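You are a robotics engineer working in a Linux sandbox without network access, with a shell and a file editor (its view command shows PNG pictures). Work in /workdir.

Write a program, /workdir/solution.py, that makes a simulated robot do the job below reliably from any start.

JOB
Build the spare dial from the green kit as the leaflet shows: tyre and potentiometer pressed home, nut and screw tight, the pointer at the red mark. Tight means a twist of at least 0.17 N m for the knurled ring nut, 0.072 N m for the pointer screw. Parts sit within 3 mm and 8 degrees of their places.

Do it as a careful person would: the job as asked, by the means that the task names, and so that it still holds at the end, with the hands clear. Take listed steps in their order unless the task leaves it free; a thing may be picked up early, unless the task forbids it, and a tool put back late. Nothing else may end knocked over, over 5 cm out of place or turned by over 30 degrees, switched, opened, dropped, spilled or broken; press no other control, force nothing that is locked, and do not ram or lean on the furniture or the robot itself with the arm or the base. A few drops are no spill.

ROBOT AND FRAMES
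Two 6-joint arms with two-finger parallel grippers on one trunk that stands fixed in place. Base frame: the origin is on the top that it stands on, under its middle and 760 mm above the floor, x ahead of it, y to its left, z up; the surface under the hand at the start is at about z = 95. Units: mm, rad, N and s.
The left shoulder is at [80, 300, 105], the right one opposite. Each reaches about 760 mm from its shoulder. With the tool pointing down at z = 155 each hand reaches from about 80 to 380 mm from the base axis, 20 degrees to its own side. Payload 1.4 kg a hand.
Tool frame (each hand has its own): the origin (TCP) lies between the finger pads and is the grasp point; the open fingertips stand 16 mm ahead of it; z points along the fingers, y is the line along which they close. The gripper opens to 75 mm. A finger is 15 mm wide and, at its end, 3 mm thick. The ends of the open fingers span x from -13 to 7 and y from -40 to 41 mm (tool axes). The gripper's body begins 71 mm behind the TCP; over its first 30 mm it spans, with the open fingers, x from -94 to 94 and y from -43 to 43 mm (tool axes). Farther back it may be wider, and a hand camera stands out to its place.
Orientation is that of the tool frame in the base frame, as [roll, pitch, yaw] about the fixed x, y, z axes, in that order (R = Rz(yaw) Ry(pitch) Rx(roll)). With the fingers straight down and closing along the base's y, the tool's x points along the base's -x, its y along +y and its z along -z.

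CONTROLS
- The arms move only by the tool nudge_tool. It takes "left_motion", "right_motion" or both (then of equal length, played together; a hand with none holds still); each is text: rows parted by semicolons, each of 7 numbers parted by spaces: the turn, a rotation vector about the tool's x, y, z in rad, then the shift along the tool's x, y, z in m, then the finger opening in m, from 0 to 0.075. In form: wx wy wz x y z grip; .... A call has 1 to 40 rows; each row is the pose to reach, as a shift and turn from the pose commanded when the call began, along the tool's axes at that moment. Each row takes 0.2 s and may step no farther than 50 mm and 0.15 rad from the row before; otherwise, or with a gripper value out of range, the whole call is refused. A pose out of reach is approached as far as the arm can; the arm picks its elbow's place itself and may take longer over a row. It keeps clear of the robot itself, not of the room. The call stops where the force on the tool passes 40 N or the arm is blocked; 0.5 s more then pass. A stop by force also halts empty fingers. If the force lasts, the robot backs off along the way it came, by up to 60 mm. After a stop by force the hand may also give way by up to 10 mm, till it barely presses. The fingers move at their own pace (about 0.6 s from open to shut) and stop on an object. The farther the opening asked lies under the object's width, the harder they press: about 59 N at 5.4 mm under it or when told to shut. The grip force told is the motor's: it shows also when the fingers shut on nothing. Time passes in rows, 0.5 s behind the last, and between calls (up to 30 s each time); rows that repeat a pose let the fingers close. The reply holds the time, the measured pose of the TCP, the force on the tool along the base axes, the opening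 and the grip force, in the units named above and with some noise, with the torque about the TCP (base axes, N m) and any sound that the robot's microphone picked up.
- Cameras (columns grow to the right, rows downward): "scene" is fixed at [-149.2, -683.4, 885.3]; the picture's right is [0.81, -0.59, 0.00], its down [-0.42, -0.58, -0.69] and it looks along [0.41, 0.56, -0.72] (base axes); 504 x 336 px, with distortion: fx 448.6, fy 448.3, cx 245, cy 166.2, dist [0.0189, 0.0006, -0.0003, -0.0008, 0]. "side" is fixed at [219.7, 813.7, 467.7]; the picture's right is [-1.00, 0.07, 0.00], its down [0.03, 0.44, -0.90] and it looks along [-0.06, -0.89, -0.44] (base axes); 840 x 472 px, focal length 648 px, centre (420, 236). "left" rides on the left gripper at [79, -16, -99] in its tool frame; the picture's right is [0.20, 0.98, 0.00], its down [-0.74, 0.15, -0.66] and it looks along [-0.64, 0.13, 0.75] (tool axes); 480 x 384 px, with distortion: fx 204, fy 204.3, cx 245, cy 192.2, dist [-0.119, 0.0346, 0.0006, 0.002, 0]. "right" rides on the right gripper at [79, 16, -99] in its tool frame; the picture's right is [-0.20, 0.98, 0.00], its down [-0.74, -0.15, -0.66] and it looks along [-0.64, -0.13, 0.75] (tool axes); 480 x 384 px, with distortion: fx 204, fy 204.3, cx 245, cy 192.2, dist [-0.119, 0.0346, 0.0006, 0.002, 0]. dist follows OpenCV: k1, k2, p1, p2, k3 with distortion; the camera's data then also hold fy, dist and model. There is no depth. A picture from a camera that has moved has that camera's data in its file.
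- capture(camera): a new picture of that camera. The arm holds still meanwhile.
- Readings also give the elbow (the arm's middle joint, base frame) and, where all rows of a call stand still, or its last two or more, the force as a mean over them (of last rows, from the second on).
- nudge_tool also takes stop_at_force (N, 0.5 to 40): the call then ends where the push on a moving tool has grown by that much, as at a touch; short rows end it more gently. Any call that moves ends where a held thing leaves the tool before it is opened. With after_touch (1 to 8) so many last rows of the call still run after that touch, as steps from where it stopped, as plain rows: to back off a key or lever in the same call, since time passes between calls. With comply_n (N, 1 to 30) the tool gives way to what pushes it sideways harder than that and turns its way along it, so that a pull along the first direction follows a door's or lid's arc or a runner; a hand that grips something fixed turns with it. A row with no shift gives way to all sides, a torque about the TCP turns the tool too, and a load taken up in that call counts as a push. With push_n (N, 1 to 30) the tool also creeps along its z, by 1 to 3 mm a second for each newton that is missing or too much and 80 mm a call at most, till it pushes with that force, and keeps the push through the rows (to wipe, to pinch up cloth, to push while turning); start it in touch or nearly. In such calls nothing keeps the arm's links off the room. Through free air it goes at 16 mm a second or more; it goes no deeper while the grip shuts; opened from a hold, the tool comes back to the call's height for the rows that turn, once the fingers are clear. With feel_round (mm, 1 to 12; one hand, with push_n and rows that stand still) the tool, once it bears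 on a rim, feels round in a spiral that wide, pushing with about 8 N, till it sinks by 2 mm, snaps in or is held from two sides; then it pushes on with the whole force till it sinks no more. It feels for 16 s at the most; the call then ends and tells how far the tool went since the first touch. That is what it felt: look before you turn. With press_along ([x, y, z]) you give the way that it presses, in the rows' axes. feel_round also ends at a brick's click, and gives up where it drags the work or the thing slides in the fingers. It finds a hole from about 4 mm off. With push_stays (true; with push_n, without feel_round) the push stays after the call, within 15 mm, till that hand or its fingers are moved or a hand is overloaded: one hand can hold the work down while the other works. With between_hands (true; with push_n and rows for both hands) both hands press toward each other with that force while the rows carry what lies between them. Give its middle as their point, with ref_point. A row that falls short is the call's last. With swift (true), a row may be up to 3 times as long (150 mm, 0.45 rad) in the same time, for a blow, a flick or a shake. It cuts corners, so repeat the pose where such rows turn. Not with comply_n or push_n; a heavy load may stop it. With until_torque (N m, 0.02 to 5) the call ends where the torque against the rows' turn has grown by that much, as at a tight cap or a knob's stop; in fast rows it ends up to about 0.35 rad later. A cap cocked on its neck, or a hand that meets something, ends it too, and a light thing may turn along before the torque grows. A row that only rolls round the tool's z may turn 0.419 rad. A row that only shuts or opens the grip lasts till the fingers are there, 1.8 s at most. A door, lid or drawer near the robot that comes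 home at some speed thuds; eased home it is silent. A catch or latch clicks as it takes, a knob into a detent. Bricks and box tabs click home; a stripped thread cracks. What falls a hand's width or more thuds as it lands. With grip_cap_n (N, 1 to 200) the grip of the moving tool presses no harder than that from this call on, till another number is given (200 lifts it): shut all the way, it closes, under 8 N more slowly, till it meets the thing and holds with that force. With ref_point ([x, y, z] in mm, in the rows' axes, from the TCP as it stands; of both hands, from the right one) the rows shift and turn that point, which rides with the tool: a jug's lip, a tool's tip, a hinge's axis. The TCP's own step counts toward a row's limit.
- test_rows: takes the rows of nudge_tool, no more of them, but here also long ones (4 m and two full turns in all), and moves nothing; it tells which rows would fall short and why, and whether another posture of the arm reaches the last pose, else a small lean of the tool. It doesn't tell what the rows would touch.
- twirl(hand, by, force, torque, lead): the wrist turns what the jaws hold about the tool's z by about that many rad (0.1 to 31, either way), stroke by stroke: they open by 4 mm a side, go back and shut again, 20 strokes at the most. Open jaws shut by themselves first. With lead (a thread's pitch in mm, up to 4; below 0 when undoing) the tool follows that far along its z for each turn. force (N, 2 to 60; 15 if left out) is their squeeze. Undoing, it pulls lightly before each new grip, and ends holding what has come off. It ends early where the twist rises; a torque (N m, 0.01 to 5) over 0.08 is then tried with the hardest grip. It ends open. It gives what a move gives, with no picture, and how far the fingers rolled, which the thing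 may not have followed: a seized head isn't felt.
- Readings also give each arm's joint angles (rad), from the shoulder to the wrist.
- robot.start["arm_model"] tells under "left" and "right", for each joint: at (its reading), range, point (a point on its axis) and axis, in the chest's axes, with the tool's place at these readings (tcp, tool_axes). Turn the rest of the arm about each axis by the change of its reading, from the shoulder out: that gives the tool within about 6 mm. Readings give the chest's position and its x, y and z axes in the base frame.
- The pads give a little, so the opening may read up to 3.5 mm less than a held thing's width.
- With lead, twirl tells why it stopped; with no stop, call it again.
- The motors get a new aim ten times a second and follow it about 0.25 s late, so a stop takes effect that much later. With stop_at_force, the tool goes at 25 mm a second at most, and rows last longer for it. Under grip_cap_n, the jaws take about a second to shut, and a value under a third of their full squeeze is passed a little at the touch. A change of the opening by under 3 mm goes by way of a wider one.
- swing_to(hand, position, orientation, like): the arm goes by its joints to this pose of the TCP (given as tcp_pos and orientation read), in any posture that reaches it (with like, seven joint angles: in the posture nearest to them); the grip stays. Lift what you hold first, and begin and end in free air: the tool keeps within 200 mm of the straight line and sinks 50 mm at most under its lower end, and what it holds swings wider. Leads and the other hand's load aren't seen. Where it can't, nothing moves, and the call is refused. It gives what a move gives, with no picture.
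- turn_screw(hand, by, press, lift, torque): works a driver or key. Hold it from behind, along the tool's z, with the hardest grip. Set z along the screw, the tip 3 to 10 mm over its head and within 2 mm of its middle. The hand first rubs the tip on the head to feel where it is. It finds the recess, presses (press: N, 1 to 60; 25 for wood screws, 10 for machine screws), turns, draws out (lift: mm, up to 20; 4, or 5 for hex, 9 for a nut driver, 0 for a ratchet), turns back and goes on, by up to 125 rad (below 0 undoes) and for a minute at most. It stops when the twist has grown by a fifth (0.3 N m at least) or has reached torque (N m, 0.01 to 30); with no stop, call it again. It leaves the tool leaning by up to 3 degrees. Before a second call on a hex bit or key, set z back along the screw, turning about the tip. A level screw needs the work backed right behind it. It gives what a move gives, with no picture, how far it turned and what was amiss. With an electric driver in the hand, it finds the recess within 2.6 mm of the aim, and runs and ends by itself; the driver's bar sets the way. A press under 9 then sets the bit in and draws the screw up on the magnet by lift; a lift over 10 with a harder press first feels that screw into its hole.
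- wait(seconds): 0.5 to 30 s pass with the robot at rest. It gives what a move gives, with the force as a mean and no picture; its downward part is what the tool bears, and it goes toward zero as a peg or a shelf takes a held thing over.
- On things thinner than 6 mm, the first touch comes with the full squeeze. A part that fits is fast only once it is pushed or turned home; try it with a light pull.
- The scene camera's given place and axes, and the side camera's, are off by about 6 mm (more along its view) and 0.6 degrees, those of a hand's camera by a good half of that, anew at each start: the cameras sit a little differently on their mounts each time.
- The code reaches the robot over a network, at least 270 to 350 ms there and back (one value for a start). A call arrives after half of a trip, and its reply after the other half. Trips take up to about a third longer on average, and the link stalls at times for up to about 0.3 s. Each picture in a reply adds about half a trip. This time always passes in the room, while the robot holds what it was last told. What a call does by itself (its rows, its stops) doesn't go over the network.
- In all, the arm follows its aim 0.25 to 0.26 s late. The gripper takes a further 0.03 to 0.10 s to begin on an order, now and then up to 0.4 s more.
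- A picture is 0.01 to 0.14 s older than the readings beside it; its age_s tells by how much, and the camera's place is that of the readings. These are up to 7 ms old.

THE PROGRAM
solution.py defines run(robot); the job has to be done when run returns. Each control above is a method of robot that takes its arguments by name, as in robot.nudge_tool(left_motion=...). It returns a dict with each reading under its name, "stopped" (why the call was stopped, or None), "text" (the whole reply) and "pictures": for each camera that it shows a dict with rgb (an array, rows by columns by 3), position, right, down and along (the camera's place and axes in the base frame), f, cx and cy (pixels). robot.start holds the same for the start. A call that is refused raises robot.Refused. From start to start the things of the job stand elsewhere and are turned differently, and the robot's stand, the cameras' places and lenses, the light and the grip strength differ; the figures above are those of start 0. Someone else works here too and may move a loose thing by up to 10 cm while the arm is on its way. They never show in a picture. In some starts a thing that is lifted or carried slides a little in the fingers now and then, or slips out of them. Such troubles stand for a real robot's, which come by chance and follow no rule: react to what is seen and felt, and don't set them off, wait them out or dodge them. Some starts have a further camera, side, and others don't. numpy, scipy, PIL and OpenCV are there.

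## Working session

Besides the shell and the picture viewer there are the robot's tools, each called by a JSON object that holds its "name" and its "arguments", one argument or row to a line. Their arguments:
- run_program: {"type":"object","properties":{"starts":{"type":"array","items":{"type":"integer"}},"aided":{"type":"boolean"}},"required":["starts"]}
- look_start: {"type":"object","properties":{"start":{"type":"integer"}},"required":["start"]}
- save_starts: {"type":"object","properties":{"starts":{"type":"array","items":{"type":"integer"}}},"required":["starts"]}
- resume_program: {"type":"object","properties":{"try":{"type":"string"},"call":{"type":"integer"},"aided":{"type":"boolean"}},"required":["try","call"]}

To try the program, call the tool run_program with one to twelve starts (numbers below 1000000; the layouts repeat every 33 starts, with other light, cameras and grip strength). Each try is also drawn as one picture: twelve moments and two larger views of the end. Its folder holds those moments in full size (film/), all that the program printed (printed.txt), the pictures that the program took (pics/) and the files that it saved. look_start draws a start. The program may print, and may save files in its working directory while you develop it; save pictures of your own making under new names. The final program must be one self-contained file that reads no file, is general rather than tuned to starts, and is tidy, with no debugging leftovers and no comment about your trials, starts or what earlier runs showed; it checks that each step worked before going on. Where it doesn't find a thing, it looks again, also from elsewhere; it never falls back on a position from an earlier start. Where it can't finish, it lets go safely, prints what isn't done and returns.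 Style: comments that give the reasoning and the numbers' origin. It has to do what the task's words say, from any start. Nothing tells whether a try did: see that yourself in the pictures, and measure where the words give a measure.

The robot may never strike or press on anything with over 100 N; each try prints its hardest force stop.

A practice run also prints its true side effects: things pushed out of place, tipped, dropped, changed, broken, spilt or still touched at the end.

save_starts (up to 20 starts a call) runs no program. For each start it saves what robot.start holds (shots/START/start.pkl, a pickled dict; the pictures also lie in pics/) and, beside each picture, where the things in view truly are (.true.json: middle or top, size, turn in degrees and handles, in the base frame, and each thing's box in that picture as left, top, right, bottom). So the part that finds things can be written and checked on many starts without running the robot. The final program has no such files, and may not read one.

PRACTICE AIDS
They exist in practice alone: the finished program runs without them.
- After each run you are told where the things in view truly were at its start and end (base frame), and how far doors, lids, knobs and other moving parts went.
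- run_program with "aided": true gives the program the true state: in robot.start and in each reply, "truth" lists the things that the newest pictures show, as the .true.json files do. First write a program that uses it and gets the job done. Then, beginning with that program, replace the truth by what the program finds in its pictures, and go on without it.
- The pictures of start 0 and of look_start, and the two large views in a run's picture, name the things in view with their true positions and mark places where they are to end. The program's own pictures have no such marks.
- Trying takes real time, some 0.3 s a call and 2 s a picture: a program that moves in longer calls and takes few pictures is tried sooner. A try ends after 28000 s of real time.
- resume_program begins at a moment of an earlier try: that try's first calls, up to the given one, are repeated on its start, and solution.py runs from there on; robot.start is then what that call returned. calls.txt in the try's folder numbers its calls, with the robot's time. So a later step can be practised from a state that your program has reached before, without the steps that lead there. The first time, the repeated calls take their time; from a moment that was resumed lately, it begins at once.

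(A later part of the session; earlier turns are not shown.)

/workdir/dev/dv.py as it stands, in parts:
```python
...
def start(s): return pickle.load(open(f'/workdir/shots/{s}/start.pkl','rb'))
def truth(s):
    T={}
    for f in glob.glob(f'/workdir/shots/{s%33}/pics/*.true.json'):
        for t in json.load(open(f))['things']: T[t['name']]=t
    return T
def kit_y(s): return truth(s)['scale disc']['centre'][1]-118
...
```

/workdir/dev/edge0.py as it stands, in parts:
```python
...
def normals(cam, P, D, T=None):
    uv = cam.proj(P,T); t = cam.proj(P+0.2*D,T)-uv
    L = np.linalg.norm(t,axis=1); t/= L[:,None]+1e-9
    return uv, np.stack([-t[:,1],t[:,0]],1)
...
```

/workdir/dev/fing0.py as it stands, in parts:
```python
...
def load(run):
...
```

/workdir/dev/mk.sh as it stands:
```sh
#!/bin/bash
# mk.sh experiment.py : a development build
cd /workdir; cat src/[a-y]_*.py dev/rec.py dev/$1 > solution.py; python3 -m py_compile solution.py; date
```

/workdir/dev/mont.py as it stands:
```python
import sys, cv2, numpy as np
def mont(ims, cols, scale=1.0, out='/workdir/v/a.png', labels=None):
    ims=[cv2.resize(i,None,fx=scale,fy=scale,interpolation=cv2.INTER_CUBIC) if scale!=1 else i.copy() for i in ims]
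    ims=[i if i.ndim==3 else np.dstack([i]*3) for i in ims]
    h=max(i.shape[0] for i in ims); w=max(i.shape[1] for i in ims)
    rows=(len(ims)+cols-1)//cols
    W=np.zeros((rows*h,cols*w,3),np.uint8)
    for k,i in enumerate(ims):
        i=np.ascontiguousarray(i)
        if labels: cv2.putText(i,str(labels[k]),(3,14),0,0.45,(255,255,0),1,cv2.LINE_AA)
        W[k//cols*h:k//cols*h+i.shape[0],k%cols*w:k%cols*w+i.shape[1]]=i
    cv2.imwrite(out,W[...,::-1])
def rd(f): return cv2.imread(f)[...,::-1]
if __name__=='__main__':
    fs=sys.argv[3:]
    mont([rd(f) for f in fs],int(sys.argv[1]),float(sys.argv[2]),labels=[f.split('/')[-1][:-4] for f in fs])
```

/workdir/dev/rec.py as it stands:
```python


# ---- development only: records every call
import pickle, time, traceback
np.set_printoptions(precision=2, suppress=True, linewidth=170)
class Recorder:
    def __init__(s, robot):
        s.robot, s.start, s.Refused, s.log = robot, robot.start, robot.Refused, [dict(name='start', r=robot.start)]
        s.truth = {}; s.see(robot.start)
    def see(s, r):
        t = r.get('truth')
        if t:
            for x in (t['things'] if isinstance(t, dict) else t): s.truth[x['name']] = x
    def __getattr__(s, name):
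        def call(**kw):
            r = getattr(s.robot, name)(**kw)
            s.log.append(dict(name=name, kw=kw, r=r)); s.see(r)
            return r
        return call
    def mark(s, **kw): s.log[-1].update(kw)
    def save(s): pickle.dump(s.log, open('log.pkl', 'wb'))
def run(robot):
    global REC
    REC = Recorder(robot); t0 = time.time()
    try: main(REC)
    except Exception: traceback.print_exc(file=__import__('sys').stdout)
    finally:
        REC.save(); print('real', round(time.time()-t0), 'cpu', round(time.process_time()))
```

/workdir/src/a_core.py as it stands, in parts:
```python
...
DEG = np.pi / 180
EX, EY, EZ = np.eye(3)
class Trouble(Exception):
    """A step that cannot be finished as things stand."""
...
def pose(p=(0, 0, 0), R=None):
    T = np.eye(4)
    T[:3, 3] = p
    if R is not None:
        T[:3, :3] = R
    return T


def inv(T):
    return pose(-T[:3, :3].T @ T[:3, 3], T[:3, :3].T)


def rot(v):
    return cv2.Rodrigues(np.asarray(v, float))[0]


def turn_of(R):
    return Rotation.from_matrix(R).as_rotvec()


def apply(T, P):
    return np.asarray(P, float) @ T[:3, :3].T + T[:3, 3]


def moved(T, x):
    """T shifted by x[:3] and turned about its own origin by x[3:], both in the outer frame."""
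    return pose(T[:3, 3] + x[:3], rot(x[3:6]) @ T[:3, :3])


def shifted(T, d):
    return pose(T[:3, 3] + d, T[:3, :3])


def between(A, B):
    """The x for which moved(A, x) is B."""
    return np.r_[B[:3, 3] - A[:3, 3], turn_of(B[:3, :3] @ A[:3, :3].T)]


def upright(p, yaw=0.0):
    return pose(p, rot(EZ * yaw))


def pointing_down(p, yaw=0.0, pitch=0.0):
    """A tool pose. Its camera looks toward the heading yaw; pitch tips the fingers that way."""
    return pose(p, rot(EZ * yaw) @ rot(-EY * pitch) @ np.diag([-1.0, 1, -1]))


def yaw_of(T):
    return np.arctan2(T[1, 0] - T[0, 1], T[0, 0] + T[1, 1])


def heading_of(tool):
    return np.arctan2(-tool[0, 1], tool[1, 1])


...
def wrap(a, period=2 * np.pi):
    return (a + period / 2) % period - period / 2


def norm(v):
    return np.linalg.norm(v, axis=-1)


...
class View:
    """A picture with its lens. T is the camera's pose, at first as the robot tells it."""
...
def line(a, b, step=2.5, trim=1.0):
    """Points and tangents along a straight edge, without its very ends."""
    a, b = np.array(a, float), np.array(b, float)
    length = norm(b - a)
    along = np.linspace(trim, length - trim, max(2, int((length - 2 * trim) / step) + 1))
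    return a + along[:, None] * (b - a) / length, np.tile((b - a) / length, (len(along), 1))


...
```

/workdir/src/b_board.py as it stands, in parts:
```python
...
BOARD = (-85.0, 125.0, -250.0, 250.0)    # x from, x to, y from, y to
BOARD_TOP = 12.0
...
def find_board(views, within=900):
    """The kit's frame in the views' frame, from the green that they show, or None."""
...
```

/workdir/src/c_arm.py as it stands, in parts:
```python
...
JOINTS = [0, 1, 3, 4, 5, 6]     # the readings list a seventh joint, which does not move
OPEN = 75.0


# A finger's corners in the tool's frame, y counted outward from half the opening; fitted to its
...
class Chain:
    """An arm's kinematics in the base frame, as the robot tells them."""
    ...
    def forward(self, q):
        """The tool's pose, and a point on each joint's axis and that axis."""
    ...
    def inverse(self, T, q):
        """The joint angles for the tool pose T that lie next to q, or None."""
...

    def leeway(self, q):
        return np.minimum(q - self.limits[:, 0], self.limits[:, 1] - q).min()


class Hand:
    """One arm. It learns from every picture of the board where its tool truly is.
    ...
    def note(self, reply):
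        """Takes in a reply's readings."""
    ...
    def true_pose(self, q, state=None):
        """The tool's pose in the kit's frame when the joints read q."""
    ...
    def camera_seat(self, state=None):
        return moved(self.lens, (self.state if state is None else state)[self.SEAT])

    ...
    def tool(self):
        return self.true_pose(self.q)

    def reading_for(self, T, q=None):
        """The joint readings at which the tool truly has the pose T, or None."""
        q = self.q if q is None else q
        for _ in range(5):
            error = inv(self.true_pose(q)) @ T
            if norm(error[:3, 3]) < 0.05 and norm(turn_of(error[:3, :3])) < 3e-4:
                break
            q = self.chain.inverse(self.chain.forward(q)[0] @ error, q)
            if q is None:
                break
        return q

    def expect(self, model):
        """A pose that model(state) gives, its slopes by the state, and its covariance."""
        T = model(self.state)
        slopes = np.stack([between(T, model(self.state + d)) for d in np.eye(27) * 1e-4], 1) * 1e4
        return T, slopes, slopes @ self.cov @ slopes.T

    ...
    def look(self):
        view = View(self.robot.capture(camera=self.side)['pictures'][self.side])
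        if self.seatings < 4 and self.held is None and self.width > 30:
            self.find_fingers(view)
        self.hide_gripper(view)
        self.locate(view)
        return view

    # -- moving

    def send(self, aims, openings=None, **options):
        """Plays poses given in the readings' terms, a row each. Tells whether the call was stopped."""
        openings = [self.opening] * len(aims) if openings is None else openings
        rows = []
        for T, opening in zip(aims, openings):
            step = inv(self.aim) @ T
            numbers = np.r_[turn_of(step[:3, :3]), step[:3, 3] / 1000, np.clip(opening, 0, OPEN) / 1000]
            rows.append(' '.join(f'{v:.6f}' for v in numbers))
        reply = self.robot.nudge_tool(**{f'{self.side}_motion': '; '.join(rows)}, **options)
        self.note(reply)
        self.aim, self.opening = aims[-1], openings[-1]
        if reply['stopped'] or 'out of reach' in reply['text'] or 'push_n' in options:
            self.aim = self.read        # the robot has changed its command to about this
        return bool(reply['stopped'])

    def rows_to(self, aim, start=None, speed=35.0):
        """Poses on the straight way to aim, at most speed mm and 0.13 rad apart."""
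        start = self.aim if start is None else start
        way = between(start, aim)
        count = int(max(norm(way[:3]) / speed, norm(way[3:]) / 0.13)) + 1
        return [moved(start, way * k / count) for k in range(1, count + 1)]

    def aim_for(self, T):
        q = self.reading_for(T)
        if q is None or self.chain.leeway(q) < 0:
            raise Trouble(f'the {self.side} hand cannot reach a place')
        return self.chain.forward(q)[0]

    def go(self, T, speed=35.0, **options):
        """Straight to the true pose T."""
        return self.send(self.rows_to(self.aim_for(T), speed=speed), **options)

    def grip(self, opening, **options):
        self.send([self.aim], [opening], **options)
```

View /workdir/v/a.png

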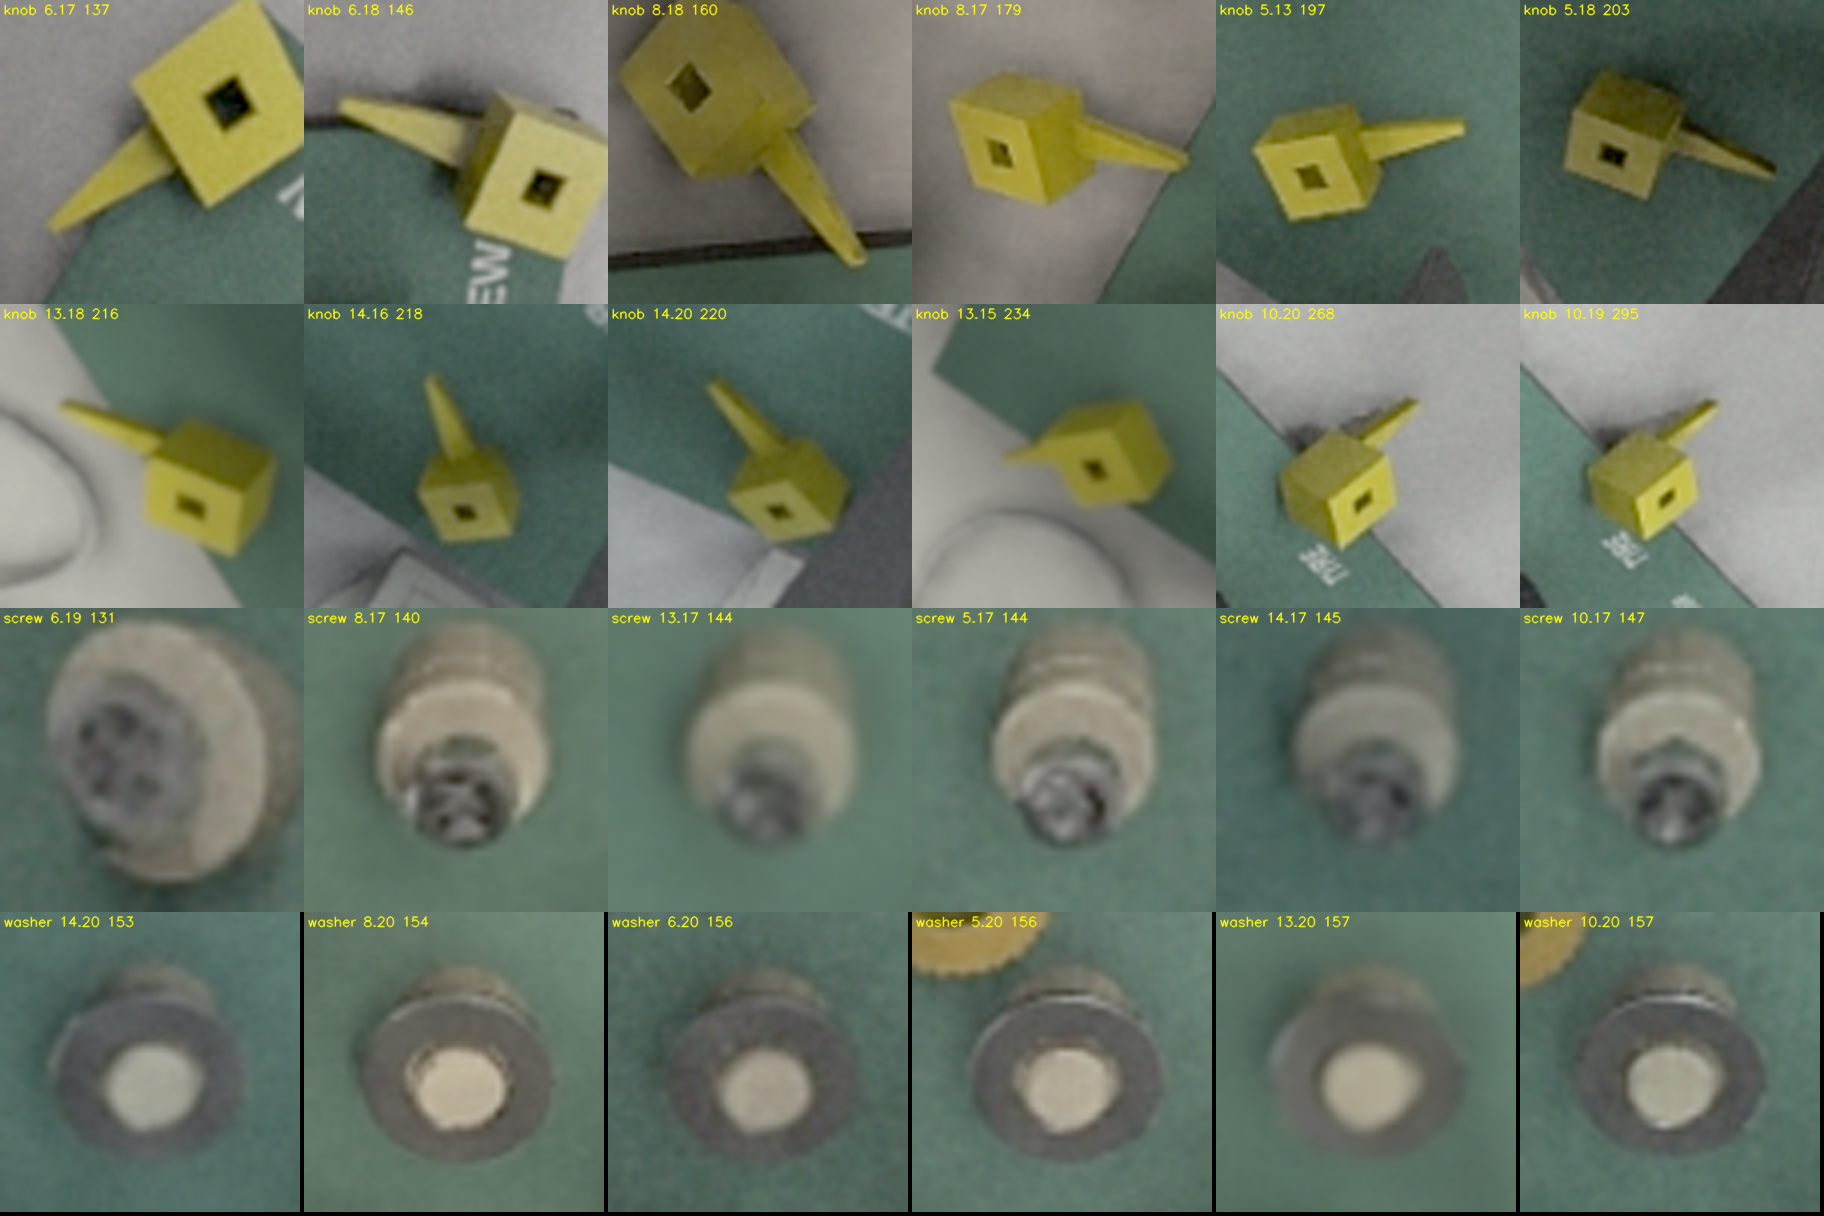

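```bash
cd /workdir; python3 - <<'E'
s=open('src/c_arm.py').read()
a=s.index("    def reading_for(self"); b=s.index("    def expect(self")
s=s[:a]+'''    def reading_for(self, T, q=None):
        """The joint readings near q at which the tool truly has the pose T; None if out of reach."""
        q = self.chain.guess(inv(self.base) @ T) if q is None else q
        for _ in range(5):
            error = inv(self.true_pose(q)) @ T
            if norm(error[:3, 3]) < 0.05 and norm(turn_of(error[:3, :3])) < 3e-4:
                break
            q = self.chain.inverse(self.chain.forward(q)[0] @ error, q)
            if q is None:
                return None
        return q if self.chain.leeway(q) > 0 else None

'''+s[b:]
s=s.replace('''    def leeway(self, q):''','''    def guess(self, T):
        """Joint angles with the elbow up, and the waist and roll about right for the pose T."""
        x, y, _ = apply(T, WRIST) - self.points[0]
        bearing = np.arctan2(y, x)
        roll = wrap(bearing - heading_of(T)) * np.sign(self.axes[5] @ self.tool[:3, 2])
        return np.array([bearing * np.sign(self.axes[0, 2]), 0.5, 1.6, 1.2, np.pi / 2, roll])

    def leeway(self, q):''')
s=s.replace("OPEN = 75.0\n","OPEN = 75.0\nWRIST = (-44.0, 0.0, -165.0)    # where the last two axes meet, in the tool's frame\n")
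a=s.index("    # -- moving")
s=s[:a]+'''    # -- moving

    def send(self, aims, openings=None, **options):
        """Plays poses given in the readings' terms, a row each. Tells whether the call was stopped."""
        openings = [self.opening] * len(aims) if openings is None else openings
        rows = []
        for T, opening in zip(aims, openings):
            step = inv(self.aim) @ T
            numbers = np.r_[turn_of(step[:3, :3]), step[:3, 3] / 1000, np.clip(opening, 0, OPEN) / 1000]
            rows.append(' '.join(f'{v:.6f}' for v in numbers))
        reply = self.robot.nudge_tool(**{f'{self.side}_motion': '; '.join(rows)}, **options)
        self.note(reply)
        self.aim, self.opening = aims[-1], openings[-1]
        if reply['stopped'] or 'out of reach' in reply['text'] or 'push_n' in options:
            self.aim = self.read        # the robot has changed its command to about this
        return bool(reply['stopped'])

    def trim(self):
        """Takes most of the lag after a free move as lasting; the rest is the friction's chance."""
        self.aim = moved(self.aim, 0.6 * between(self.aim, self.read))

    def go(self, T, speed=30.0, **options):
        """Straight to the true pose T, by speed mm a row. Tells whether the call was stopped."""
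        q = self.reading_for(T, self.q)
        if q is None:
            raise Trouble(f'the {self.side} hand cannot reach a place')
        way = between(self.aim, self.chain.forward(q)[0])
        count = min(40, int(max(norm(way[:3]) / speed, norm(way[3:]) / 0.13)) + 1)
        stopped = self.send([moved(self.aim, way * k / count) for k in range(1, count + 1)], **options)
        self.trim()
        return stopped

    def settle(self, T, within=0.8, tries=4, point=(0, 0, 14)):
        """Goes to T until the given point of the tool is within so many mm of its place."""
        for _ in range(tries):
            error = apply(self.tool, point) - apply(T, point)
            if norm(error * (1, 1, 0.7)) < within and norm(between(self.tool, T)[3:]) < DEG:
                break
            self.go(T, speed=12, stop_at_force=15) if False else self.go(T, speed=12)

    def grip(self, opening, **options):
        self.send([self.aim], [opening], **options)
'''
s=s.replace("self.go(T, speed=12, stop_at_force=15) if False else self.go(T, speed=12)","self.go(T, speed=12)")
open('src/c_arm.py','w').write(s)
E
cat > src/d_shapes.py <<'E'


# ---------------------------------------------------------------------------- shapes

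class Round:
    """An upright cylinder, or a ring where bore is given."""

    def __init__(self, radius, z0, z1, bore=0.0, at=(0, 0), colour=None):
        self.radius, self.z0, self.z1, self.bore = radius, z0, z1, bore
        self.at, self.colour = np.array(at, float), colour

    def sideways(self, xy):
        r = norm(xy - self.at)
        return np.maximum(r - self.radius, self.bore - r) if self.bore else r - self.radius


class Block:
    """An upright prism over a convex outline, given anticlockwise."""

    def __init__(self, outline, z0, z1, colour=None):
        self.outline, self.z0, self.z1, self.colour = np.array(outline, float), z0, z1, colour
        sides = np.roll(self.outline, -1, 0) - self.outline
        self.normals = np.c_[sides[:, 1], -sides[:, 0]] / norm(sides)[:, None]

    def sideways(self, xy):
        return (xy @ self.normals.T - (self.outline * self.normals).sum(1)).max(-1)


def box(x0, x1, y0, y1, z0, z1, colour=None):
    return Block([(x0, y0), (x1, y0), (x1, y1), (x0, y1)], z0, z1, colour)


def distance(solids, P):
    """How far the points P lie outside the nearest of these solids; below 0 inside."""
    nearest = np.full(P.shape[:-1], 1e3)
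    for solid in solids:
        a = solid.sideways(P[..., :2])
        b = np.maximum(solid.z0 - P[..., 2], P[..., 2] - solid.z1)
        outside = np.hypot(np.maximum(a, 0), np.maximum(b, 0))
        nearest = np.minimum(nearest, outside + np.minimum(np.maximum(a, b), 0))
    return nearest


# Each part's frame has its origin under its axis, and is level with the kit's once it is mounted.
SHAPES = {
    'foot': [box(-40, 40, -45, 45, -6, 0), Round(20, 0, 18, 16)],
    'tyre': [Round(28.5, 0, 18, 20)],
    'potentiometer': [Round(16, 0, 30), Round(5.7, 30, 45), box(-4, 4, -4, 4, 45, 59),
                      box(15, 27, -9.5, 9.5, 20, 22)],
    'scale': [Round(28, 0, 4, 6)],
    'washer': [Round(11.5, 0, 2, 6.3)],
    'nut': [Round(12, 0, 9, 5.5)],
    'pointer': [box(-9.5, 9.5, -9.5, 9.5, 0, 15),
                Block([(-3.5, 9.5), (3.5, 9.5), (1.2, 34.5), (-1.2, 34.5)], 0, 3)],
    'screw': [Round(2, 0, 10), Round(4.5, 10, 14)],
    'screwdriver': [Round(3, 0, 42), Round(12, 42, 60), Round(16.5, 60, 98)],
}
E
cat > src/f_cell.py <<'E'


# ---------------------------------------------------------------------------- room to move

# What stands on and round the board, in the kit's frame; triangulated from hand-camera pictures.
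FLOOR = [box(-400, 600, -900, 325, -50, 0), box(*BOARD, 0, BOARD_TOP)]
FITTINGS = [box(-49, 49, -54, 54, 0, 17),                           # nest
            Round(12, 0, 24, at=(68, 118)), Round(14, 0, 50, at=(65, 212)),    # scale's post, holder
            Round(9, 0, 28, at=(-30, -100)), Round(9, 0, 30, at=(-30, -212)),  # washer's, screw's
            Round(5, 0, 18, at=(-30, -156))]                                   # nut's peg
FURNITURE = [box(-12, 330, -1100, -299, 78, 96), Round(18, 0, 80, at=(12, -325)),   # shelf, its leg
             box(5, 330, -1100, -400, 96, 125),                     # switch and wiring on the shelf
             box(130, 240, -370, -295, 96, 215),                    # battery
             box(200, 700, 400, 900, -200, 260)]                    # cabinet
FURNITURE += [box(130 + 0.78 * z, 400, -145, 275, z, z + 20) for z in range(0, 300, 20)]   # leaflet
RED_LEAD = np.vstack([line(a, b, 10, 0)[0] for a, b in (
    ((23, -400, 105), (28, -292, 98)), ((28, -292, 98), (64, -271, 89)),
    ((64, -271, 89), (112, -251, 107)), ((112, -251, 107), (140, -258, 160)),
    ((140, -258, 160), (150, -300, 205)))])

# The hand as balls (x, y, z, radius): one finger, with y from half the opening, and the rest.
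FINGER_BALLS = np.array([(x, y, z, r) for xs, y, z, r in (
    ((5, 0, -5), 1.4, 14, 1.8), ((5, -2, -10), 2, 8, 2.6), ((4, -6, -16), 2.8, 0, 3.4),
    ((3, -10, -24), 3.8, -11, 4.6), ((0, -18, -37), 8, -30, 9), ((-4, -30, -58), 12, -52, 13))
    for x in xs])
BODY_BALLS = np.array([(x, y, -86, 20) for x in (-75, -45, -15) for y in (-34, 0, 34)]
                      + [(30, 0, -112, 20), (-44, 0, -130, 36), (*WRIST, 48)])


def balls_of(hand, q, opening, load=True):
    """The arm at the readings q as balls in the kit's frame: the hand's, then the links'."""
    T = hand.true_pose(q)
    read, points, axes = hand.chain.forward(q)
    fingers = [(FINGER_BALLS + (0, opening / 2, 0, 0)) * (1, sign, 1, 1) for sign in (-1, 1)]
    own = np.vstack(fingers + [BODY_BALLS, (*hand.lens[:3, 3], 22)])
    own[:, :3] = apply(T, own[:, :3])
    if hand.held and load:
        P = apply(T @ hand.hold, hull_points(hand.held))
        own = np.vstack([own, np.c_[P, np.zeros(len(P))]])
    links = np.vstack([np.linspace(points[0] - (0, 0, 30), points[1], 2),      # base
                       np.linspace(points[1], points[2], 7)[1:],               # upper arm
                       np.linspace(points[2], points[3], 7)[1:], points[4]])   # forearm, wrist motor
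    links = np.vstack([apply(hand.base, links[:8]), apply(T @ inv(read), links[8:])])
    return own, np.c_[links, np.full(len(links), 42.0)]


def hull_points(name):
    """Points round the top and the bottom of each of a part's solids."""
    ring = np.c_[np.cos(np.arange(8) * np.pi / 4), np.sin(np.arange(8) * np.pi / 4)]
    return np.array([(x, y, z) for s in SHAPES[name] for z in (s.z0, s.z1) for x, y in
                     (s.outline if isinstance(s, Block) else s.at + s.radius * ring)])


def gap(a, b):
    """The least distance between two sets of balls."""
    return (norm(a[:, None, :3] - b[:, :3]) - a[:, 3:] - b[:, 3]).min()


class Cell:
    """Both arms and what they must keep clear of."""

    def __init__(self, robot, kit):
        self.robot = robot
        self.hands = [Hand(robot, side, kit) for side in ('left', 'right')]
        self.places = {}        # each part's pose where it was last seen, unless it is in a hand
        self.pole = [Round(50, 0, 700, at=inv(kit)[:2, 3])]       # the robot's own camera mast

    def other(self, hand):
        return self.hands[hand is self.hands[0]]

    def room(self, hand, qs, opening, ignore=(), load=True, alone=False):
        """For each of the joint readings qs: the gap to small things, to the bench, and to the rest."""
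        arms = [balls_of(hand, q, opening, load) for q in qs]
        balls = np.array([np.vstack([own, links[8:]]) for own, links in arms])
        P, radius = balls[..., :3], balls[..., 3]
        small = distance(FITTINGS, P)
        for name, T in self.places.items():
            if name not in ignore:
                small = np.minimum(small, distance(SHAPES[name], apply(inv(T), P)))
        large = np.minimum(distance(FURNITURE + self.pole, P),
                           norm(P[..., None, :] - RED_LEAD).min(-1) - 4)
        large = (large - radius).min(1)
        other = self.other(hand)
        others = np.vstack(balls_of(other, other.q, other.width))
        for i, (own, links) in enumerate(arms):
            large[i] = min(large[i], gap(own, links[:6]),
                           gap(balls[i], others[-15:-13] if alone else others) - 15)
        return np.c_[(small - radius).min(1), (distance(FLOOR, P) - radius).min(1), large]

    def route(self, hand, goal, opening):
        """Joint readings to pass through on the way to goal, with a finger's breadth of room."""
        ends = self.room(hand, [hand.q, goal], opening)
        wanted = np.array([14, 14, 18.0])

        def free(a, b):
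            qs = joint_steps(hand, a, b, 12)
            tips = np.array([hand.true_pose(q)[:3, 3] for q in [hand.q, goal] + qs])
            # Next to its ends the way may be as tight as they are.
            near = ends - 2 + 0.15 * norm(tips[2:, None] - tips[:2])[..., None]
            return (self.room(hand, qs, opening) >= np.minimum(wanted, near.min(1))).all()

        if free(hand.q, goal):
            return [goal]
        rises = [[q for q in self.above(hand, end) if free(end, q)] for end in (hand.q, goal)]
        middle = hand.true_pose((hand.q + goal) / 2)
        detours = [hand.reading_for(pointing_down((x, y, z), heading_of(middle), pitch * DEG))
                   for z, pitch in ((130, 0), (180, 20)) for x in (-30, -100)
                   for y in middle[1, 3] + np.array([0, -80, 80])]
        length = lambda way: np.abs(np.diff([hand.q] + way, axis=0)).max(1).sum()
        for vias in ([[]], [[q] for q in detours if q is not None]):
            ways = [[a] + via + [b, goal] for a in rises[0] for b in rises[1] for via in vias]
            for way in sorted(ways, key=length)[:60]:
                if all(free(a, b) for a, b in zip(way[:-2], way[1:-1])):
                    return way
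        raise Trouble(f'the {hand.side} hand finds no free way')

    def above(self, hand, q):
        """Readings over the pose of q. The wrist's range ends at 160 mm unless the tool leans."""
        T = hand.true_pose(q)
        out = T[:3, 3] - apply(hand.base, hand.chain.points[0])
        out = out * (1, 1, 0) / norm(out[:2])
        found = [q]
        for z, back, lean in ((75, 0, 0), (105, 0, 0), (135, 0, 0), (135, 50, 0), (165, 10, 15),
                              (195, 30, 25)):
            if z > T[2, 3] + 10:
                way = np.r_[(z - T[2, 3]) * EZ - back * out, np.cross(out, EZ) * lean * DEG]
                found.append(hand.reading_for(moved(T, way), q))
        return [q for q in found if q is not None]

    def travel(self, hand, T, opening=None):
        """Takes the hand to the true pose T round all obstacles, and the fingers to opening."""
        goal = hand.reading_for(T)
        if goal is None:
            raise Trouble(f'the {hand.side} hand cannot reach a place')
        opening = hand.opening if opening is None else opening
        width = hand.width if hand.held else max(hand.width, opening)
        aims, at = [], hand.q
        for q in self.route(hand, goal, width):
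            if q is not at:
                aims += [hand.chain.forward(s)[0] for s in joint_steps(hand, at, q, 38)]
                aims.append(aims[-1])       # lest the arm, which trails, cut the corner
                at = q
        aims.pop()
        while aims:
            rows, aims = aims[:40], aims[40:]
            if hand.send(rows, [opening] * len(rows)):
                raise Trouble(f'the {hand.side} hand was stopped on its way')
        hand.trim()


def joint_steps(hand, a, b, step):
    """Readings from a to b, so close that the tool goes about step mm, or 0.125 rad, at most."""
    poses = [hand.chain.forward(q)[0] for q in np.linspace(a, b, 5)]
    ways = np.array([between(A, B) for A, B in zip(poses, poses[1:])])
    count = int(4 * max(norm(ways[:, :3]).max() / step, norm(ways[:, 3:]).max() / 0.125)) + 1
    return list(np.linspace(a, b, count + 1)[1:])
E
cat > src/g_plan.py <<'E'


# ---------------------------------------------------------------------------- choosing a grasp

TIP = 16.5      # the fingertips ahead of the TCP: 16 as told, and the pads' skin

# How each part is held: the fingertips' height over its underside, its width there, the opening
# to come in with, and the step between the headings that suit it, in degrees.
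GRASPS = {'tyre': (3, 57, 75, 15), 'potentiometer': (46.5, 8, 26, 90), 'scale': (-3, 56, 72, 15),
          'washer': (-2.5, 23, 36, 15), 'nut': (2, 24, 36, 15), 'pointer': (4.5, 19, 33, 90),
          'screw': (10.3, 9, 20, 15), 'screwdriver': (52, 33, 55, 15)}
ROUND = ('tyre', 'washer', 'nut', 'screw', 'screwdriver')    # these may be mounted at any turn


def rate(cell, hand, name, T, rise):
    """How well the hand can come down by rise to T with its fingers round the part; below 0 not."""
    q = hand.reading_for(T)
    over = None if q is None else hand.reading_for(shifted(T, rise * EZ), q)
    if over is None:
        return -99.0
    qs = [q, (q + over) / 2, over]
    small, floor, large = cell.room(hand, qs, GRASPS[name][2], [name], False, True).min(0)
    leeway = min(hand.chain.leeway(q), hand.chain.leeway(over))
    # Full marks from 8 mm to small things, 24 mm to furniture and 0.25 rad to the joints' ends.
    marks = np.minimum([(small - 1) / 7, (large - 6) / 18, (leeway - 0.03) / 0.22, floor * 99], 1)
    return marks.min() + 0.2 * marks.mean() * (marks.min() > 0)


def grasps_of(name, pitches=(0,)):
    """The tool's poses in the part's frame."""
    height, _, _, step = GRASPS[name]
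    tips = [pointing_down((0, 0, height), heading * DEG, pitch * DEG)
            for pitch in pitches for heading in range(0, 360, step)]
    return [T @ pose((0, 0, -TIP)) for T in tips]


def choose(cell, name, start, goal, rise, hands=None):
    """The best (marks, hand, grasp, goal) to take the part from start to goal in one go."""
    best = (0, None, None, None)
    for hand in hands or cell.hands:
        grasps = grasps_of(name)
        picks = np.array([rate(cell, hand, name, start @ G, 30) for G in grasps])
        if picks.max() <= 0:
            continue
        puts = np.array([rate(cell, hand, name, goal @ G, rise) for G in grasps])
        for i, G in enumerate(grasps):
            for k in range(len(grasps)) if name in ROUND else [i]:
                if min(picks[i], puts[k]) > 0:
                    # The camera sees most of the board when it looks along it, toward the middle.
                    at = start @ G
                    view = np.cos(heading_of(at) - np.arctan2(-at[1, 3], 150 - at[0, 3]))
                    turn = abs(wrap(heading_of(at) - heading_of(goal @ grasps[k])))
                    marks = min(picks[i], puts[k]) + 0.2 * (picks[i] + puts[k]) + 0.1 * view - 0.03 * turn
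                    if marks > best[0]:
                        best = (marks, hand, G, goal @ grasps[k] @ inv(G))
    return best
E
cat >> dev/dv.py <<'E'
TN={'tyre':'small tyre','potentiometer':'spare potentiometer','nut':'knurled ring nut','pointer':'spare pointer knob','scale':'scale disc','washer':'dial washer','screw':'pointer screw'}
def true_place(t,name,ky):
    c=np.array(t['centre'])-[265,ky,0]; T=upright((c[0],c[1],t['foot_top_z'][0]),(t['yaw']+90)*DEG)
    return T@pose({'pointer':(0,-12.5,0),'potentiometer':(-3,0,0)}.get(name,(0,0,0)))
E
cd dev; cat > t.py <<'E'
exec(open('dv.py').read())
class Fake:
    def __init__(s,st): s.start=st
Z=dict(tyre=(18,30),potentiometer=(18,30),scale=(48,36),washer=(52,32),nut=(54,30),pointer=(64,20),screw=(69,16),screwdriver=(81,8))
for s in range(33):
    t0=time.time(); c=Cell(Fake(start(s)),upright((265,kit_y(s),0))); T=truth(s)
    c.places={n:true_place(T[k],n,kit_y(s)) for n,k in TN.items() if k in T}; c.places.update(foot=upright((0,0,18)),screw=upright((-30,-212,20)),screwdriver=upright((65,212,12)),washer=upright((-30,-100,24)))
    o=f'{s:2d}'
    for n,(z,rise) in Z.items():
        if n not in c.places: o+=' ?'; continue
        if s>2 and s not in (11,23,24,28) and n in('scale','screw','screwdriver','washer'): c.places[n]=upright((0,0,z)); continue
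        m,h,G,goal=choose(c,n,c.places[n],upright((0,0,z)),rise)
        o+=f' |{n[:4]} '+(f'{m:.1f} {h.side[0]} {heading_of(c.places[n]@G)/DEG:4.0f}>{heading_of(goal@G)/DEG:4.0f}' if h else '  ---------- ')
        c.places[n]=upright((0,0,z))
    print(o,f'{time.time()-t0:.1f}s')
E
python3 t.py
```

```text
 0 |tyre 1.0 l  -44> -45 |pote 1.6 l  -57>  -0 |scal 1.8 l  -15> -15 |wash   ----------  |nut 1.2 l   36>  30 |poin 1.7 l  -13> -90 |scre 0.4 r   30>  -0 |scre 0.8 l  -90>-165 2.0s
 1 |tyre 1.0 l  -30> -30 |pote 1.4 l   85>  -0 |scal 1.8 l  -15> -15 |wash   ----------  |nut 1.1 r   42> -30 |poin 0.6 r  135>  -0 |scre 0.4 r   30>  -0 |scre 0.8 l  -90>-165 2.0s
 2 |tyre 1.0 l  -29> -30 |pote 1.7 l  -14>  90 |scal 1.8 l  -15> -15 |wash   ----------  |nut 1.2 l   50>  45 |poin   ----------  |scre 0.4 l   60>  90 |scre 0.8 l  -60> -15 2.1s
 3 |tyre 1.0 l  -30> -30 |pote 1.4 l   68>  -0 |nut 1.1 l    1>  -0 |poin 1.3 l   42>  -0 0.8s
 4 |tyre 1.0 l  -35> -30 |pote 0.4 l   25> -90 |nut 1.1 r   85> 150 |poin 0.8 l  -74> -90 0.9s
 5 |tyre 1.0 l  -32> -30 |pote 1.4 l   42> -90 |nut 1.1 r   61> 150 |poin 0.8 r   58>  -0 0.9s
 6 |tyre 1.0 l  -45> -45 |pote 1.3 l  104> -90 |nut 1.2 l   47>  45 |poin 0.6 r   71> 180 0.8s
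 7 |tyre 1.0 l  -30> -30 |pote 1.6 l  -62>  -0 |nut 1.1 r   81> 150 |poin   ----------  0.7s
 8 |tyre 1.0 l  -61> -60 |pote 1.5 l    1> -90 |nut 1.1 r   76> 150 |poin   ----------  0.8s
 9 |tyre 1.0 l  -27> -30 |pote 0.8 l   79>  -0 |nut 1.1 r   40> -30 |poin   ----------  0.9s
10 |tyre 1.0 l  -46> -45 |pote 1.1 l -115>  -0 |nut 1.1 r   81> 150 |poin   ----------  0.9s
11 |tyre 1.0 l  -31> -30 |pote 1.7 l  -16> -90 |scal 1.8 l  -15> -15 |wash   ----------  |nut 1.2 l   52>  45 |poin   ----------  |scre 0.4 l   60>  90 |scre 0.8 l  -60> -15 2.0s
12 |tyre 1.0 l  -39> -45 |pote 1.4 l   69> -90 |nut 1.1 r   36> -30 |poin 0.6 r   32> 180 0.8s
13 |tyre 1.0 l  -57> -60 |pote   ----------  |nut 1.1 l    8>  15 |poin 0.3 r   55> 180 0.9s
14 |tyre 1.0 l  -39> -45 |pote 1.4 l   78>  -0 |nut 1.1 r   81> 150 |poin 0.9 l   57> -90 0.8s
15 |tyre 1.0 l  -62> -60 |pote 0.8 l    5>  -0 |nut 1.1 r   30> -30 |poin 0.5 r  -37> 180 0.8s
16 |tyre 1.0 l  -50> -45 |pote 1.5 l   27>  -0 |nut 1.2 l   48>  45 |poin 1.3 l -119>  -0 0.9s
17 |tyre 1.0 l  -30> -30 |pote 1.4 l   39> -90 |nut 1.1 r   27> -30 |poin   ----------  0.8s
18 |tyre 1.0 l  -43> -45 |pote 1.5 l   46>  -0 |nut 1.1 l  -72> -75 |poin 0.2 r  148>  90 0.8s
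19 |tyre 1.0 l  -48> -45 |pote 1.6 l  -87>  -0 |nut 1.1 r   42> -30 |poin 0.3 r  -61>  90 0.9s
20 |tyre 1.0 l  -30> -30 |pote 1.5 l   30> -90 |nut 1.1 r   75> 150 |poin 1.5 l   37>  -0 0.8s
21 |tyre 1.0 l  -28> -30 |pote   ----------  |nut 1.2 l   32>  30 |poin 0.4 r  108>  -0 0.9s
22 |tyre 1.0 l  -37> -30 |pote 1.5 l   -2> -90 |nut 1.1 r   42> -30 |poin   ----------  0.8s
23 |tyre 1.0 l  -30> -30 |pote 1.5 l  102> -90 |scal 1.8 l  -15> -15 |wash   ----------  |nut 1.2 l   24>  30 |poin   ----------  |scre 0.4 l   30>  -0 |scre 0.8 l  -90>-150 2.1s
24 |tyre 1.0 l  -70> -75 |pote 0.7 l -115>  -0 |scal 1.8 l  -15> -15 |wash   ----------  |nut 1.2 l   40>  45 |poin 1.4 l  -96>  -0 |scre 0.4 l   30>  -0 |scre 0.8 l  -90>-150 2.1s
25 |tyre 1.0 l  -30> -30 |pote 1.5 l   11> -90 |nut 1.2 l   47>  45 |poin   ----------  0.8s
26 |tyre 1.0 l  -32> -30 |pote 0.8 l   50> -90 |nut 1.1 r   67> 150 |poin   ----------  0.8s
27 |tyre 1.0 l  -34> -30 |pote 1.6 l  -85>  -0 |nut 1.1 r   64> 150 |poin 0.5 r  -38> 180 0.7s
28 |tyre 1.0 l  -33> -30 |pote 1.8 l  -12>  -0 |scal 1.8 l  -15> -15 |wash   ----------  |nut 1.2 l   35>  30 |poin   ----------  |scre 0.4 l   30>  -0 |scre 0.8 l  -90>-150 2.1s
29 |tyre 1.0 l  -37> -30 |pote 1.6 l  -44>  -0 |nut 1.2 l   42>  45 |poin 0.7 r   96>  -0 0.8s
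30 |tyre 1.0 l  -64> -60 |pote 1.6 l  -77>  -0 |nut 1.2 l   -2>  -0 |poin 0.7 r   93>  -0 0.9s
31 |tyre 1.0 l  -31> -30 |pote 1.5 l   51>  -0 |nut 1.2 l   50>  45 |poin 1.7 l  -18> -90 0.8s
32 |tyre 1.0 l  -30> -30 |pote 1.4 l   27> -90 |nut 1.1 r   38> -30 |poin 1.8 l   -5>  -0 0.9s
```

```bash
cd /workdir; sed -i "s/'washer': (-2.5, 23, 36, 15)/'washer': (-1.5, 23, 36, 15)/" src/g_plan.py
cat >> dev/rec.py <<'E'
TN={'tyre':'small tyre','potentiometer':'spare potentiometer','nut':'knurled ring nut','pointer':'spare pointer knob','scale':'scale disc','washer':'dial washer','screw':'pointer screw'}
def true_place(t,name,ky):
    c=np.array(t['centre'])-[265,ky,0]; T=upright((c[0],c[1],t['foot_top_z'][0]),(t['yaw']+90)*DEG)
    return T@pose({'pointer':(0,-12.5,0),'potentiometer':(-3,0,0)}.get(name,(0,0,0)))
def extra(r):
    return ' / '.join(l for l in r['text'].split('\n') if not l.startswith(('left','right','chest','time','stops so')))
class _P(pickle.Pickler):
    def persistent_id(s, o): return 'robot' if isinstance(o, Recorder) else o.__name__ if isinstance(o, type) and o.__name__ in globals() and o.__module__ == __name__ else None
class _U(pickle.Unpickler):
    def persistent_load(s, k): return REC if k == 'robot' else globals()[k]
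def checkpoint(name, obj):
    _P(open(f'cp_{name}.pkl', 'wb')).dump((obj, REC.truth)); print(f'[{name} at call {len(REC.log)-1}]')
def restore(path):
    obj, REC.truth = _U(open(path, 'rb')).load(); return obj
E
cat > dev/e5.py <<'E'
def main(robot):
    import os; print(os.path.exists('/workdir/runs/006_start5/log.pkl'), os.getcwd())
    st = robot.start
    kit = find_board([View(st['pictures'][c]) for c in ('scene','side') if c in st['pictures']])
    c = Cell(robot, kit); L, R = c.hands
    ky = robot.truth['scale disc']['centre'][1]-118
    c.places.update(foot=upright((0,0,18)),screw=upright((-30,-212,20)),screwdriver=upright((65,212,12)),washer=upright((-30,-100,24)))
    def update(*names):
        for n in names:
            if TN.get(n) in robot.truth and n != 'screw': c.places[n] = true_place(robot.truth[TN[n]], n, ky)
    update(*TN)
    def look(h, tag):
        v = h.look(); robot.mark(tag=tag, T=v.T, tool=v.tool, side=h.side, width=h.width, seat=h.camera_seat(), hold=getattr(h,'hold',None), located=v.located)
    def park(h):
        s = 1 if h is L else -1
        T = h.base @ pointing_down(h.chain.points[0]*(1,1,0)+(140, s*170, 150), s*50*DEG)
        if norm(h.tool[:3,3]-T[:3,3]) > 40: c.travel(h, T)
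    for h in c.hands:
        T = h.tool; out = (T[:3,3]-apply(h.base, h.chain.points[0]))*(1,1,0); r = norm(out); out /= r
        h.go(moved(T, np.r_[35*EZ-out*min(100, r-200), np.cross(out,EZ)*10*DEG]))
    c.travel(R, pointing_down((-60,-190,175), 40*DEG, 10*DEG)); look(R,'first')
    c.travel(R, pointing_down((-20,-140,110), 60*DEG)); look(R,'second'); park(R)
    c.travel(L, pointing_down((20,100,185), -20*DEG, 15*DEG)); look(L,'first')
    c.travel(L, pointing_down((0,40,130), -30*DEG)); look(L,'second')
    Z=dict(tyre=(18,36,25),potentiometer=(18,36,25),scale=(48,77,6),washer=(54,77,4),nut=(62,77,6),pointer=(64,77,15),screw=(69,79,5),screwdriver=(81,83,0))
    for n,(z,entry,push) in Z.items():
        checkpoint(n, c)
        for k in range(3):
            start = c.places[n]
            m,h,G,goal = choose(c, n, start, upright((0,0,z)), entry-z+6)
            park(c.other(h))
            c.travel(h, shifted(start@G, 35*EZ), GRASPS[n][2]); look(h, n+' hover'); update(n)
            if norm(between(start, c.places[n])[:3]) < 3: break
            print('moved', n)
        T = c.places[n]@G
        h.go(shifted(T, 16*EZ)); look(h, n+' near'); h.settle(shifted(T, 14*EZ), 1.2)
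        h.go(T, 8); h.settle(T); look(h, n+' round'); h.settle(T)
        h.grip(0); h.held = n; h.hold = inv(h.tool)@c.places.pop(n)
        axis = np.array([0,0,GRASPS[n][0]+2]); h.hold[1,3] -= apply(h.hold, axis)[1]
        print(n, h.side, 'heading', round(heading_of(T)/DEG), '>', round(heading_of(goal@G)/DEG), 'width', h.width, h.reply[h.side+'_grip_force'], 'hold', apply(h.hold, axis)); look(h, n+' gripped')
        h.go(shifted(T, (50 if n=='screwdriver' else 28)*EZ), 10); look(h, n+' lifted')
        def tool_at(height):
            A = upright((0,0,height), yaw_of(goal))@G
            A[:2,3] -= apply(A@h.hold, axis)[:2]; A[2,3] += height-(A@h.hold)[2,3]; return A
        c.travel(h, tool_at(entry+(8 if n=='screwdriver' else 15))); look(h, n+' over')
        h.go(tool_at(entry+4), 8); look(h, n+' entry'); h.settle(tool_at(entry+4), 0.7); look(h, n+' entry2')
        checkpoint(n+'_in', c)
        print('  before', (h.tool@h.hold)[:3,3], h.width)
        if n == 'screwdriver':
            r = robot.turn_screw(hand=h.side, by=40, press=10, torque=0.1); h.note(r); h.aim = h.read
        else:
            h.send([h.aim]*3, push_n=push, feel_round=4)
        print('  in', (h.tool@h.hold)[:3,3], h.force, h.width, h.reply['time'], extra(h.reply)); look(h, n+' in')
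        if n == 'nut':
            r = robot.twirl(hand=h.side, by=30, force=15, torque=0.22, lead=1.5); h.note(r); h.aim = h.read; h.opening = h.width
            print('  twirl', (h.tool@h.hold)[:3,3], h.force, h.width, h.reply['time'], extra(h.reply)); look(h, 'nut twirled')
        if n == 'screwdriver':
            h.go(shifted(h.tool, 8*EZ)); look(h, 'end'); break
        c.places[n] = h.tool@h.hold; h.held = None
        h.grip(GRASPS[n][2]); h.go(shifted(h.tool, (max(entry-z,10)+12)*EZ), 15); look(h, n+' left')
        t = robot.truth.get(TN[n]); print('  truth', t and (np.array(t['centre'])-[265,ky,0], t['yaw'], t['tilt'], t['foot_top_z']))
E
dev/mk.sh e5.py; cd dev; cat > sim.py <<'E'
"""A kinematic stand-in for the robot, to catch bugs before a run: no physics, the start's pictures."""
import pickle,sys,json,glob,numpy as np,os
os.makedirs('/tmp/simcwd',exist_ok=True); os.chdir('/tmp/simcwd')
sys.path.insert(0,'/workdir'); import solution as S
from scipy.spatial.transform import Rotation
class Sim:
    class Refused(Exception): pass
    def __init__(s,n):
        s.start=pickle.load(open(f'/workdir/shots/{n}/start.pkl','rb'))
        s.start['truth']=[t for f in glob.glob(f'/workdir/shots/{n}/pics/*.true.json') for t in json.load(open(f))['things']]
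        s.r={k:v for k,v in s.start.items() if k not in('pictures','truth')}; s.ch={k:S.Chain(s.start,k) for k in('left','right')}; s.calls=0; s.pics=0
    def nudge_tool(s,**kw):
        s.r=dict(s.r); s.calls+=1
        for k in s.ch:
            if k+'_motion' not in kw: continue
            A=S.pose(s.r[k+'_tcp_pos'],Rotation.from_euler('xyz',s.r[k+'_orientation']).as_matrix()); q=np.array(s.r[k+'_joint angles'])[S.JOINTS]; last=A
            rows=kw[k+'_motion'].split(';'); assert len(rows)<=40
            for row in rows:
                v=np.array(row.split(),float); T=A@S.pose(v[3:6]*1000,S.rot(v[:3])); d=S.between(last,T); last=T
                assert S.norm(d[:3])<=50 and S.norm(d[3:])<=.15,('step',d); q=s.ch[k].inverse(T,q); assert q is not None
            s.r[k+'_tcp_pos']=T[:3,3]; s.r[k+'_orientation']=Rotation.from_matrix(T[:3,:3]).as_euler('xyz'); s.r[k+'_joint angles']=np.insert(q,2,0); s.r[k+'_width']=v[6]*1000
            s.r['time']+=.8+.2*len(rows)
        return s.r
    def capture(s,camera): s.pics+=1; return dict(pictures=s.start['pictures'])
    def twirl(s,**k): return s.r
    def turn_screw(s,**k): return s.r
    def wait(s,**k): return s.r
S.Hand.locate=lambda s,v:(setattr(v,'located',False),setattr(v,'tool',s.tool))
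for n in sys.argv[1:]:
    r=Sim(int(n)); S.run(r); print('==',n,r.calls,'calls',r.pics,'pics',r.r['time'],'s')
E
python3 sim.py 3 14 31 16 | grep -v '^  \|^\['
```

```text
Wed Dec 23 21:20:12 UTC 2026
True /tmp/simcwd
tyre left heading -30 > -30 width 0.0 0.0 hold [ 0.  -0.  14.5]
potentiometer left heading 68 > 0 width 0.0 0.0 hold [ 0.  -0.  14.5]
scale left heading -15 > -15 width 0.0 0.0 hold [ 0.  -0.  14.5]
Traceback (most recent call last):
ValueError: matmul: Input operand 1 does not have enough dimensions (has 0, gufunc core with signature (n?,k),(k,m?)->(n?,m?) requires 1)
real 4 cpu 5
== 3 41 calls 34 pics 65.4 s
True /tmp/simcwd
tyre left heading -39 > -45 width 0.0 0.1 hold [-0.  -0.  14.5]
potentiometer left heading 78 > 0 width 0.0 0.1 hold [-0.  -0.  14.5]
scale left heading -15 > -15 width 0.0 0.1 hold [-0.  -0.  14.5]
Traceback (most recent call last):
ValueError: matmul: Input operand 1 does not have enough dimensions (has 0, gufunc core with signature (n?,k),(k,m?)->(n?,m?) requires 1)
real 5 cpu 9
== 14 41 calls 34 pics 67.60000000000001 s
True /tmp/simcwd
tyre left heading -31 > -30 width 0.0 0.1 hold [-0.  -0.  14.5]
potentiometer left heading 51 > 0 width 0.0 0.1 hold [-0.   0.  14.5]
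scale left heading -15 > -15 width 0.0 0.1 hold [ 0.   0.  14.5]
Traceback (most recent call last):
ValueError: matmul: Input operand 1 does not have enough dimensions (has 0, gufunc core with signature (n?,k),(k,m?)->(n?,m?) requires 1)
real 5 cpu 14
== 31 41 calls 34 pics 66.60000000000001 s
True /tmp/simcwd
tyre left heading -50 > -45 width 0.0 0.1 hold [-0.  -0.  14.5]
potentiometer left heading 27 > 0 width 0.0 0.1 hold [ 0.  -0.  14.5]
scale left heading -15 > -15 width 0.0 0.1 hold [ 0.   0.  14.5]
Traceback (most recent call last):
ValueError: matmul: Input operand 1 does not have enough dimensions (has 0, gufunc core with signature (n?,k),(k,m?)->(n?,m?) requires 1)
real 4 cpu 18
== 16 41 calls 34 pics 65.4 s
```

```bash
cd /workdir; sed -i "s/washer=(54,77,4)/washer=(56,77,4)/" dev/e5.py; dev/mk.sh e5.py; cd dev; python3 sim.py 3 14 31 16 | grep -v '^  \|^\[\|^tyre\|^pot\|^scale'
```

```text
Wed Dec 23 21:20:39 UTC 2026
True /tmp/simcwd
Traceback (most recent call last):
ValueError: matmul: Input operand 1 does not have enough dimensions (has 0, gufunc core with signature (n?,k),(k,m?)->(n?,m?) requires 1)
real 4 cpu 5
== 3 41 calls 34 pics 65.4 s
True /tmp/simcwd
Traceback (most recent call last):
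ValueError: matmul: Input operand 1 does not have enough dimensions (has 0, gufunc core with signature (n?,k),(k,m?)->(n?,m?) requires 1)
real 5 cpu 9
== 14 41 calls 34 pics 67.60000000000001 s
True /tmp/simcwd
Traceback (most recent call last):
ValueError: matmul: Input operand 1 does not have enough dimensions (has 0, gufunc core with signature (n?,k),(k,m?)->(n?,m?) requires 1)
real 5 cpu 15
== 31 41 calls 34 pics 66.60000000000001 s
True /tmp/simcwd
Traceback (most recent call last):
ValueError: matmul: Input operand 1 does not have enough dimensions (has 0, gufunc core with signature (n?,k),(k,m?)->(n?,m?) requires 1)
real 5 cpu 19
== 16 41 calls 34 pics 65.4 s
```

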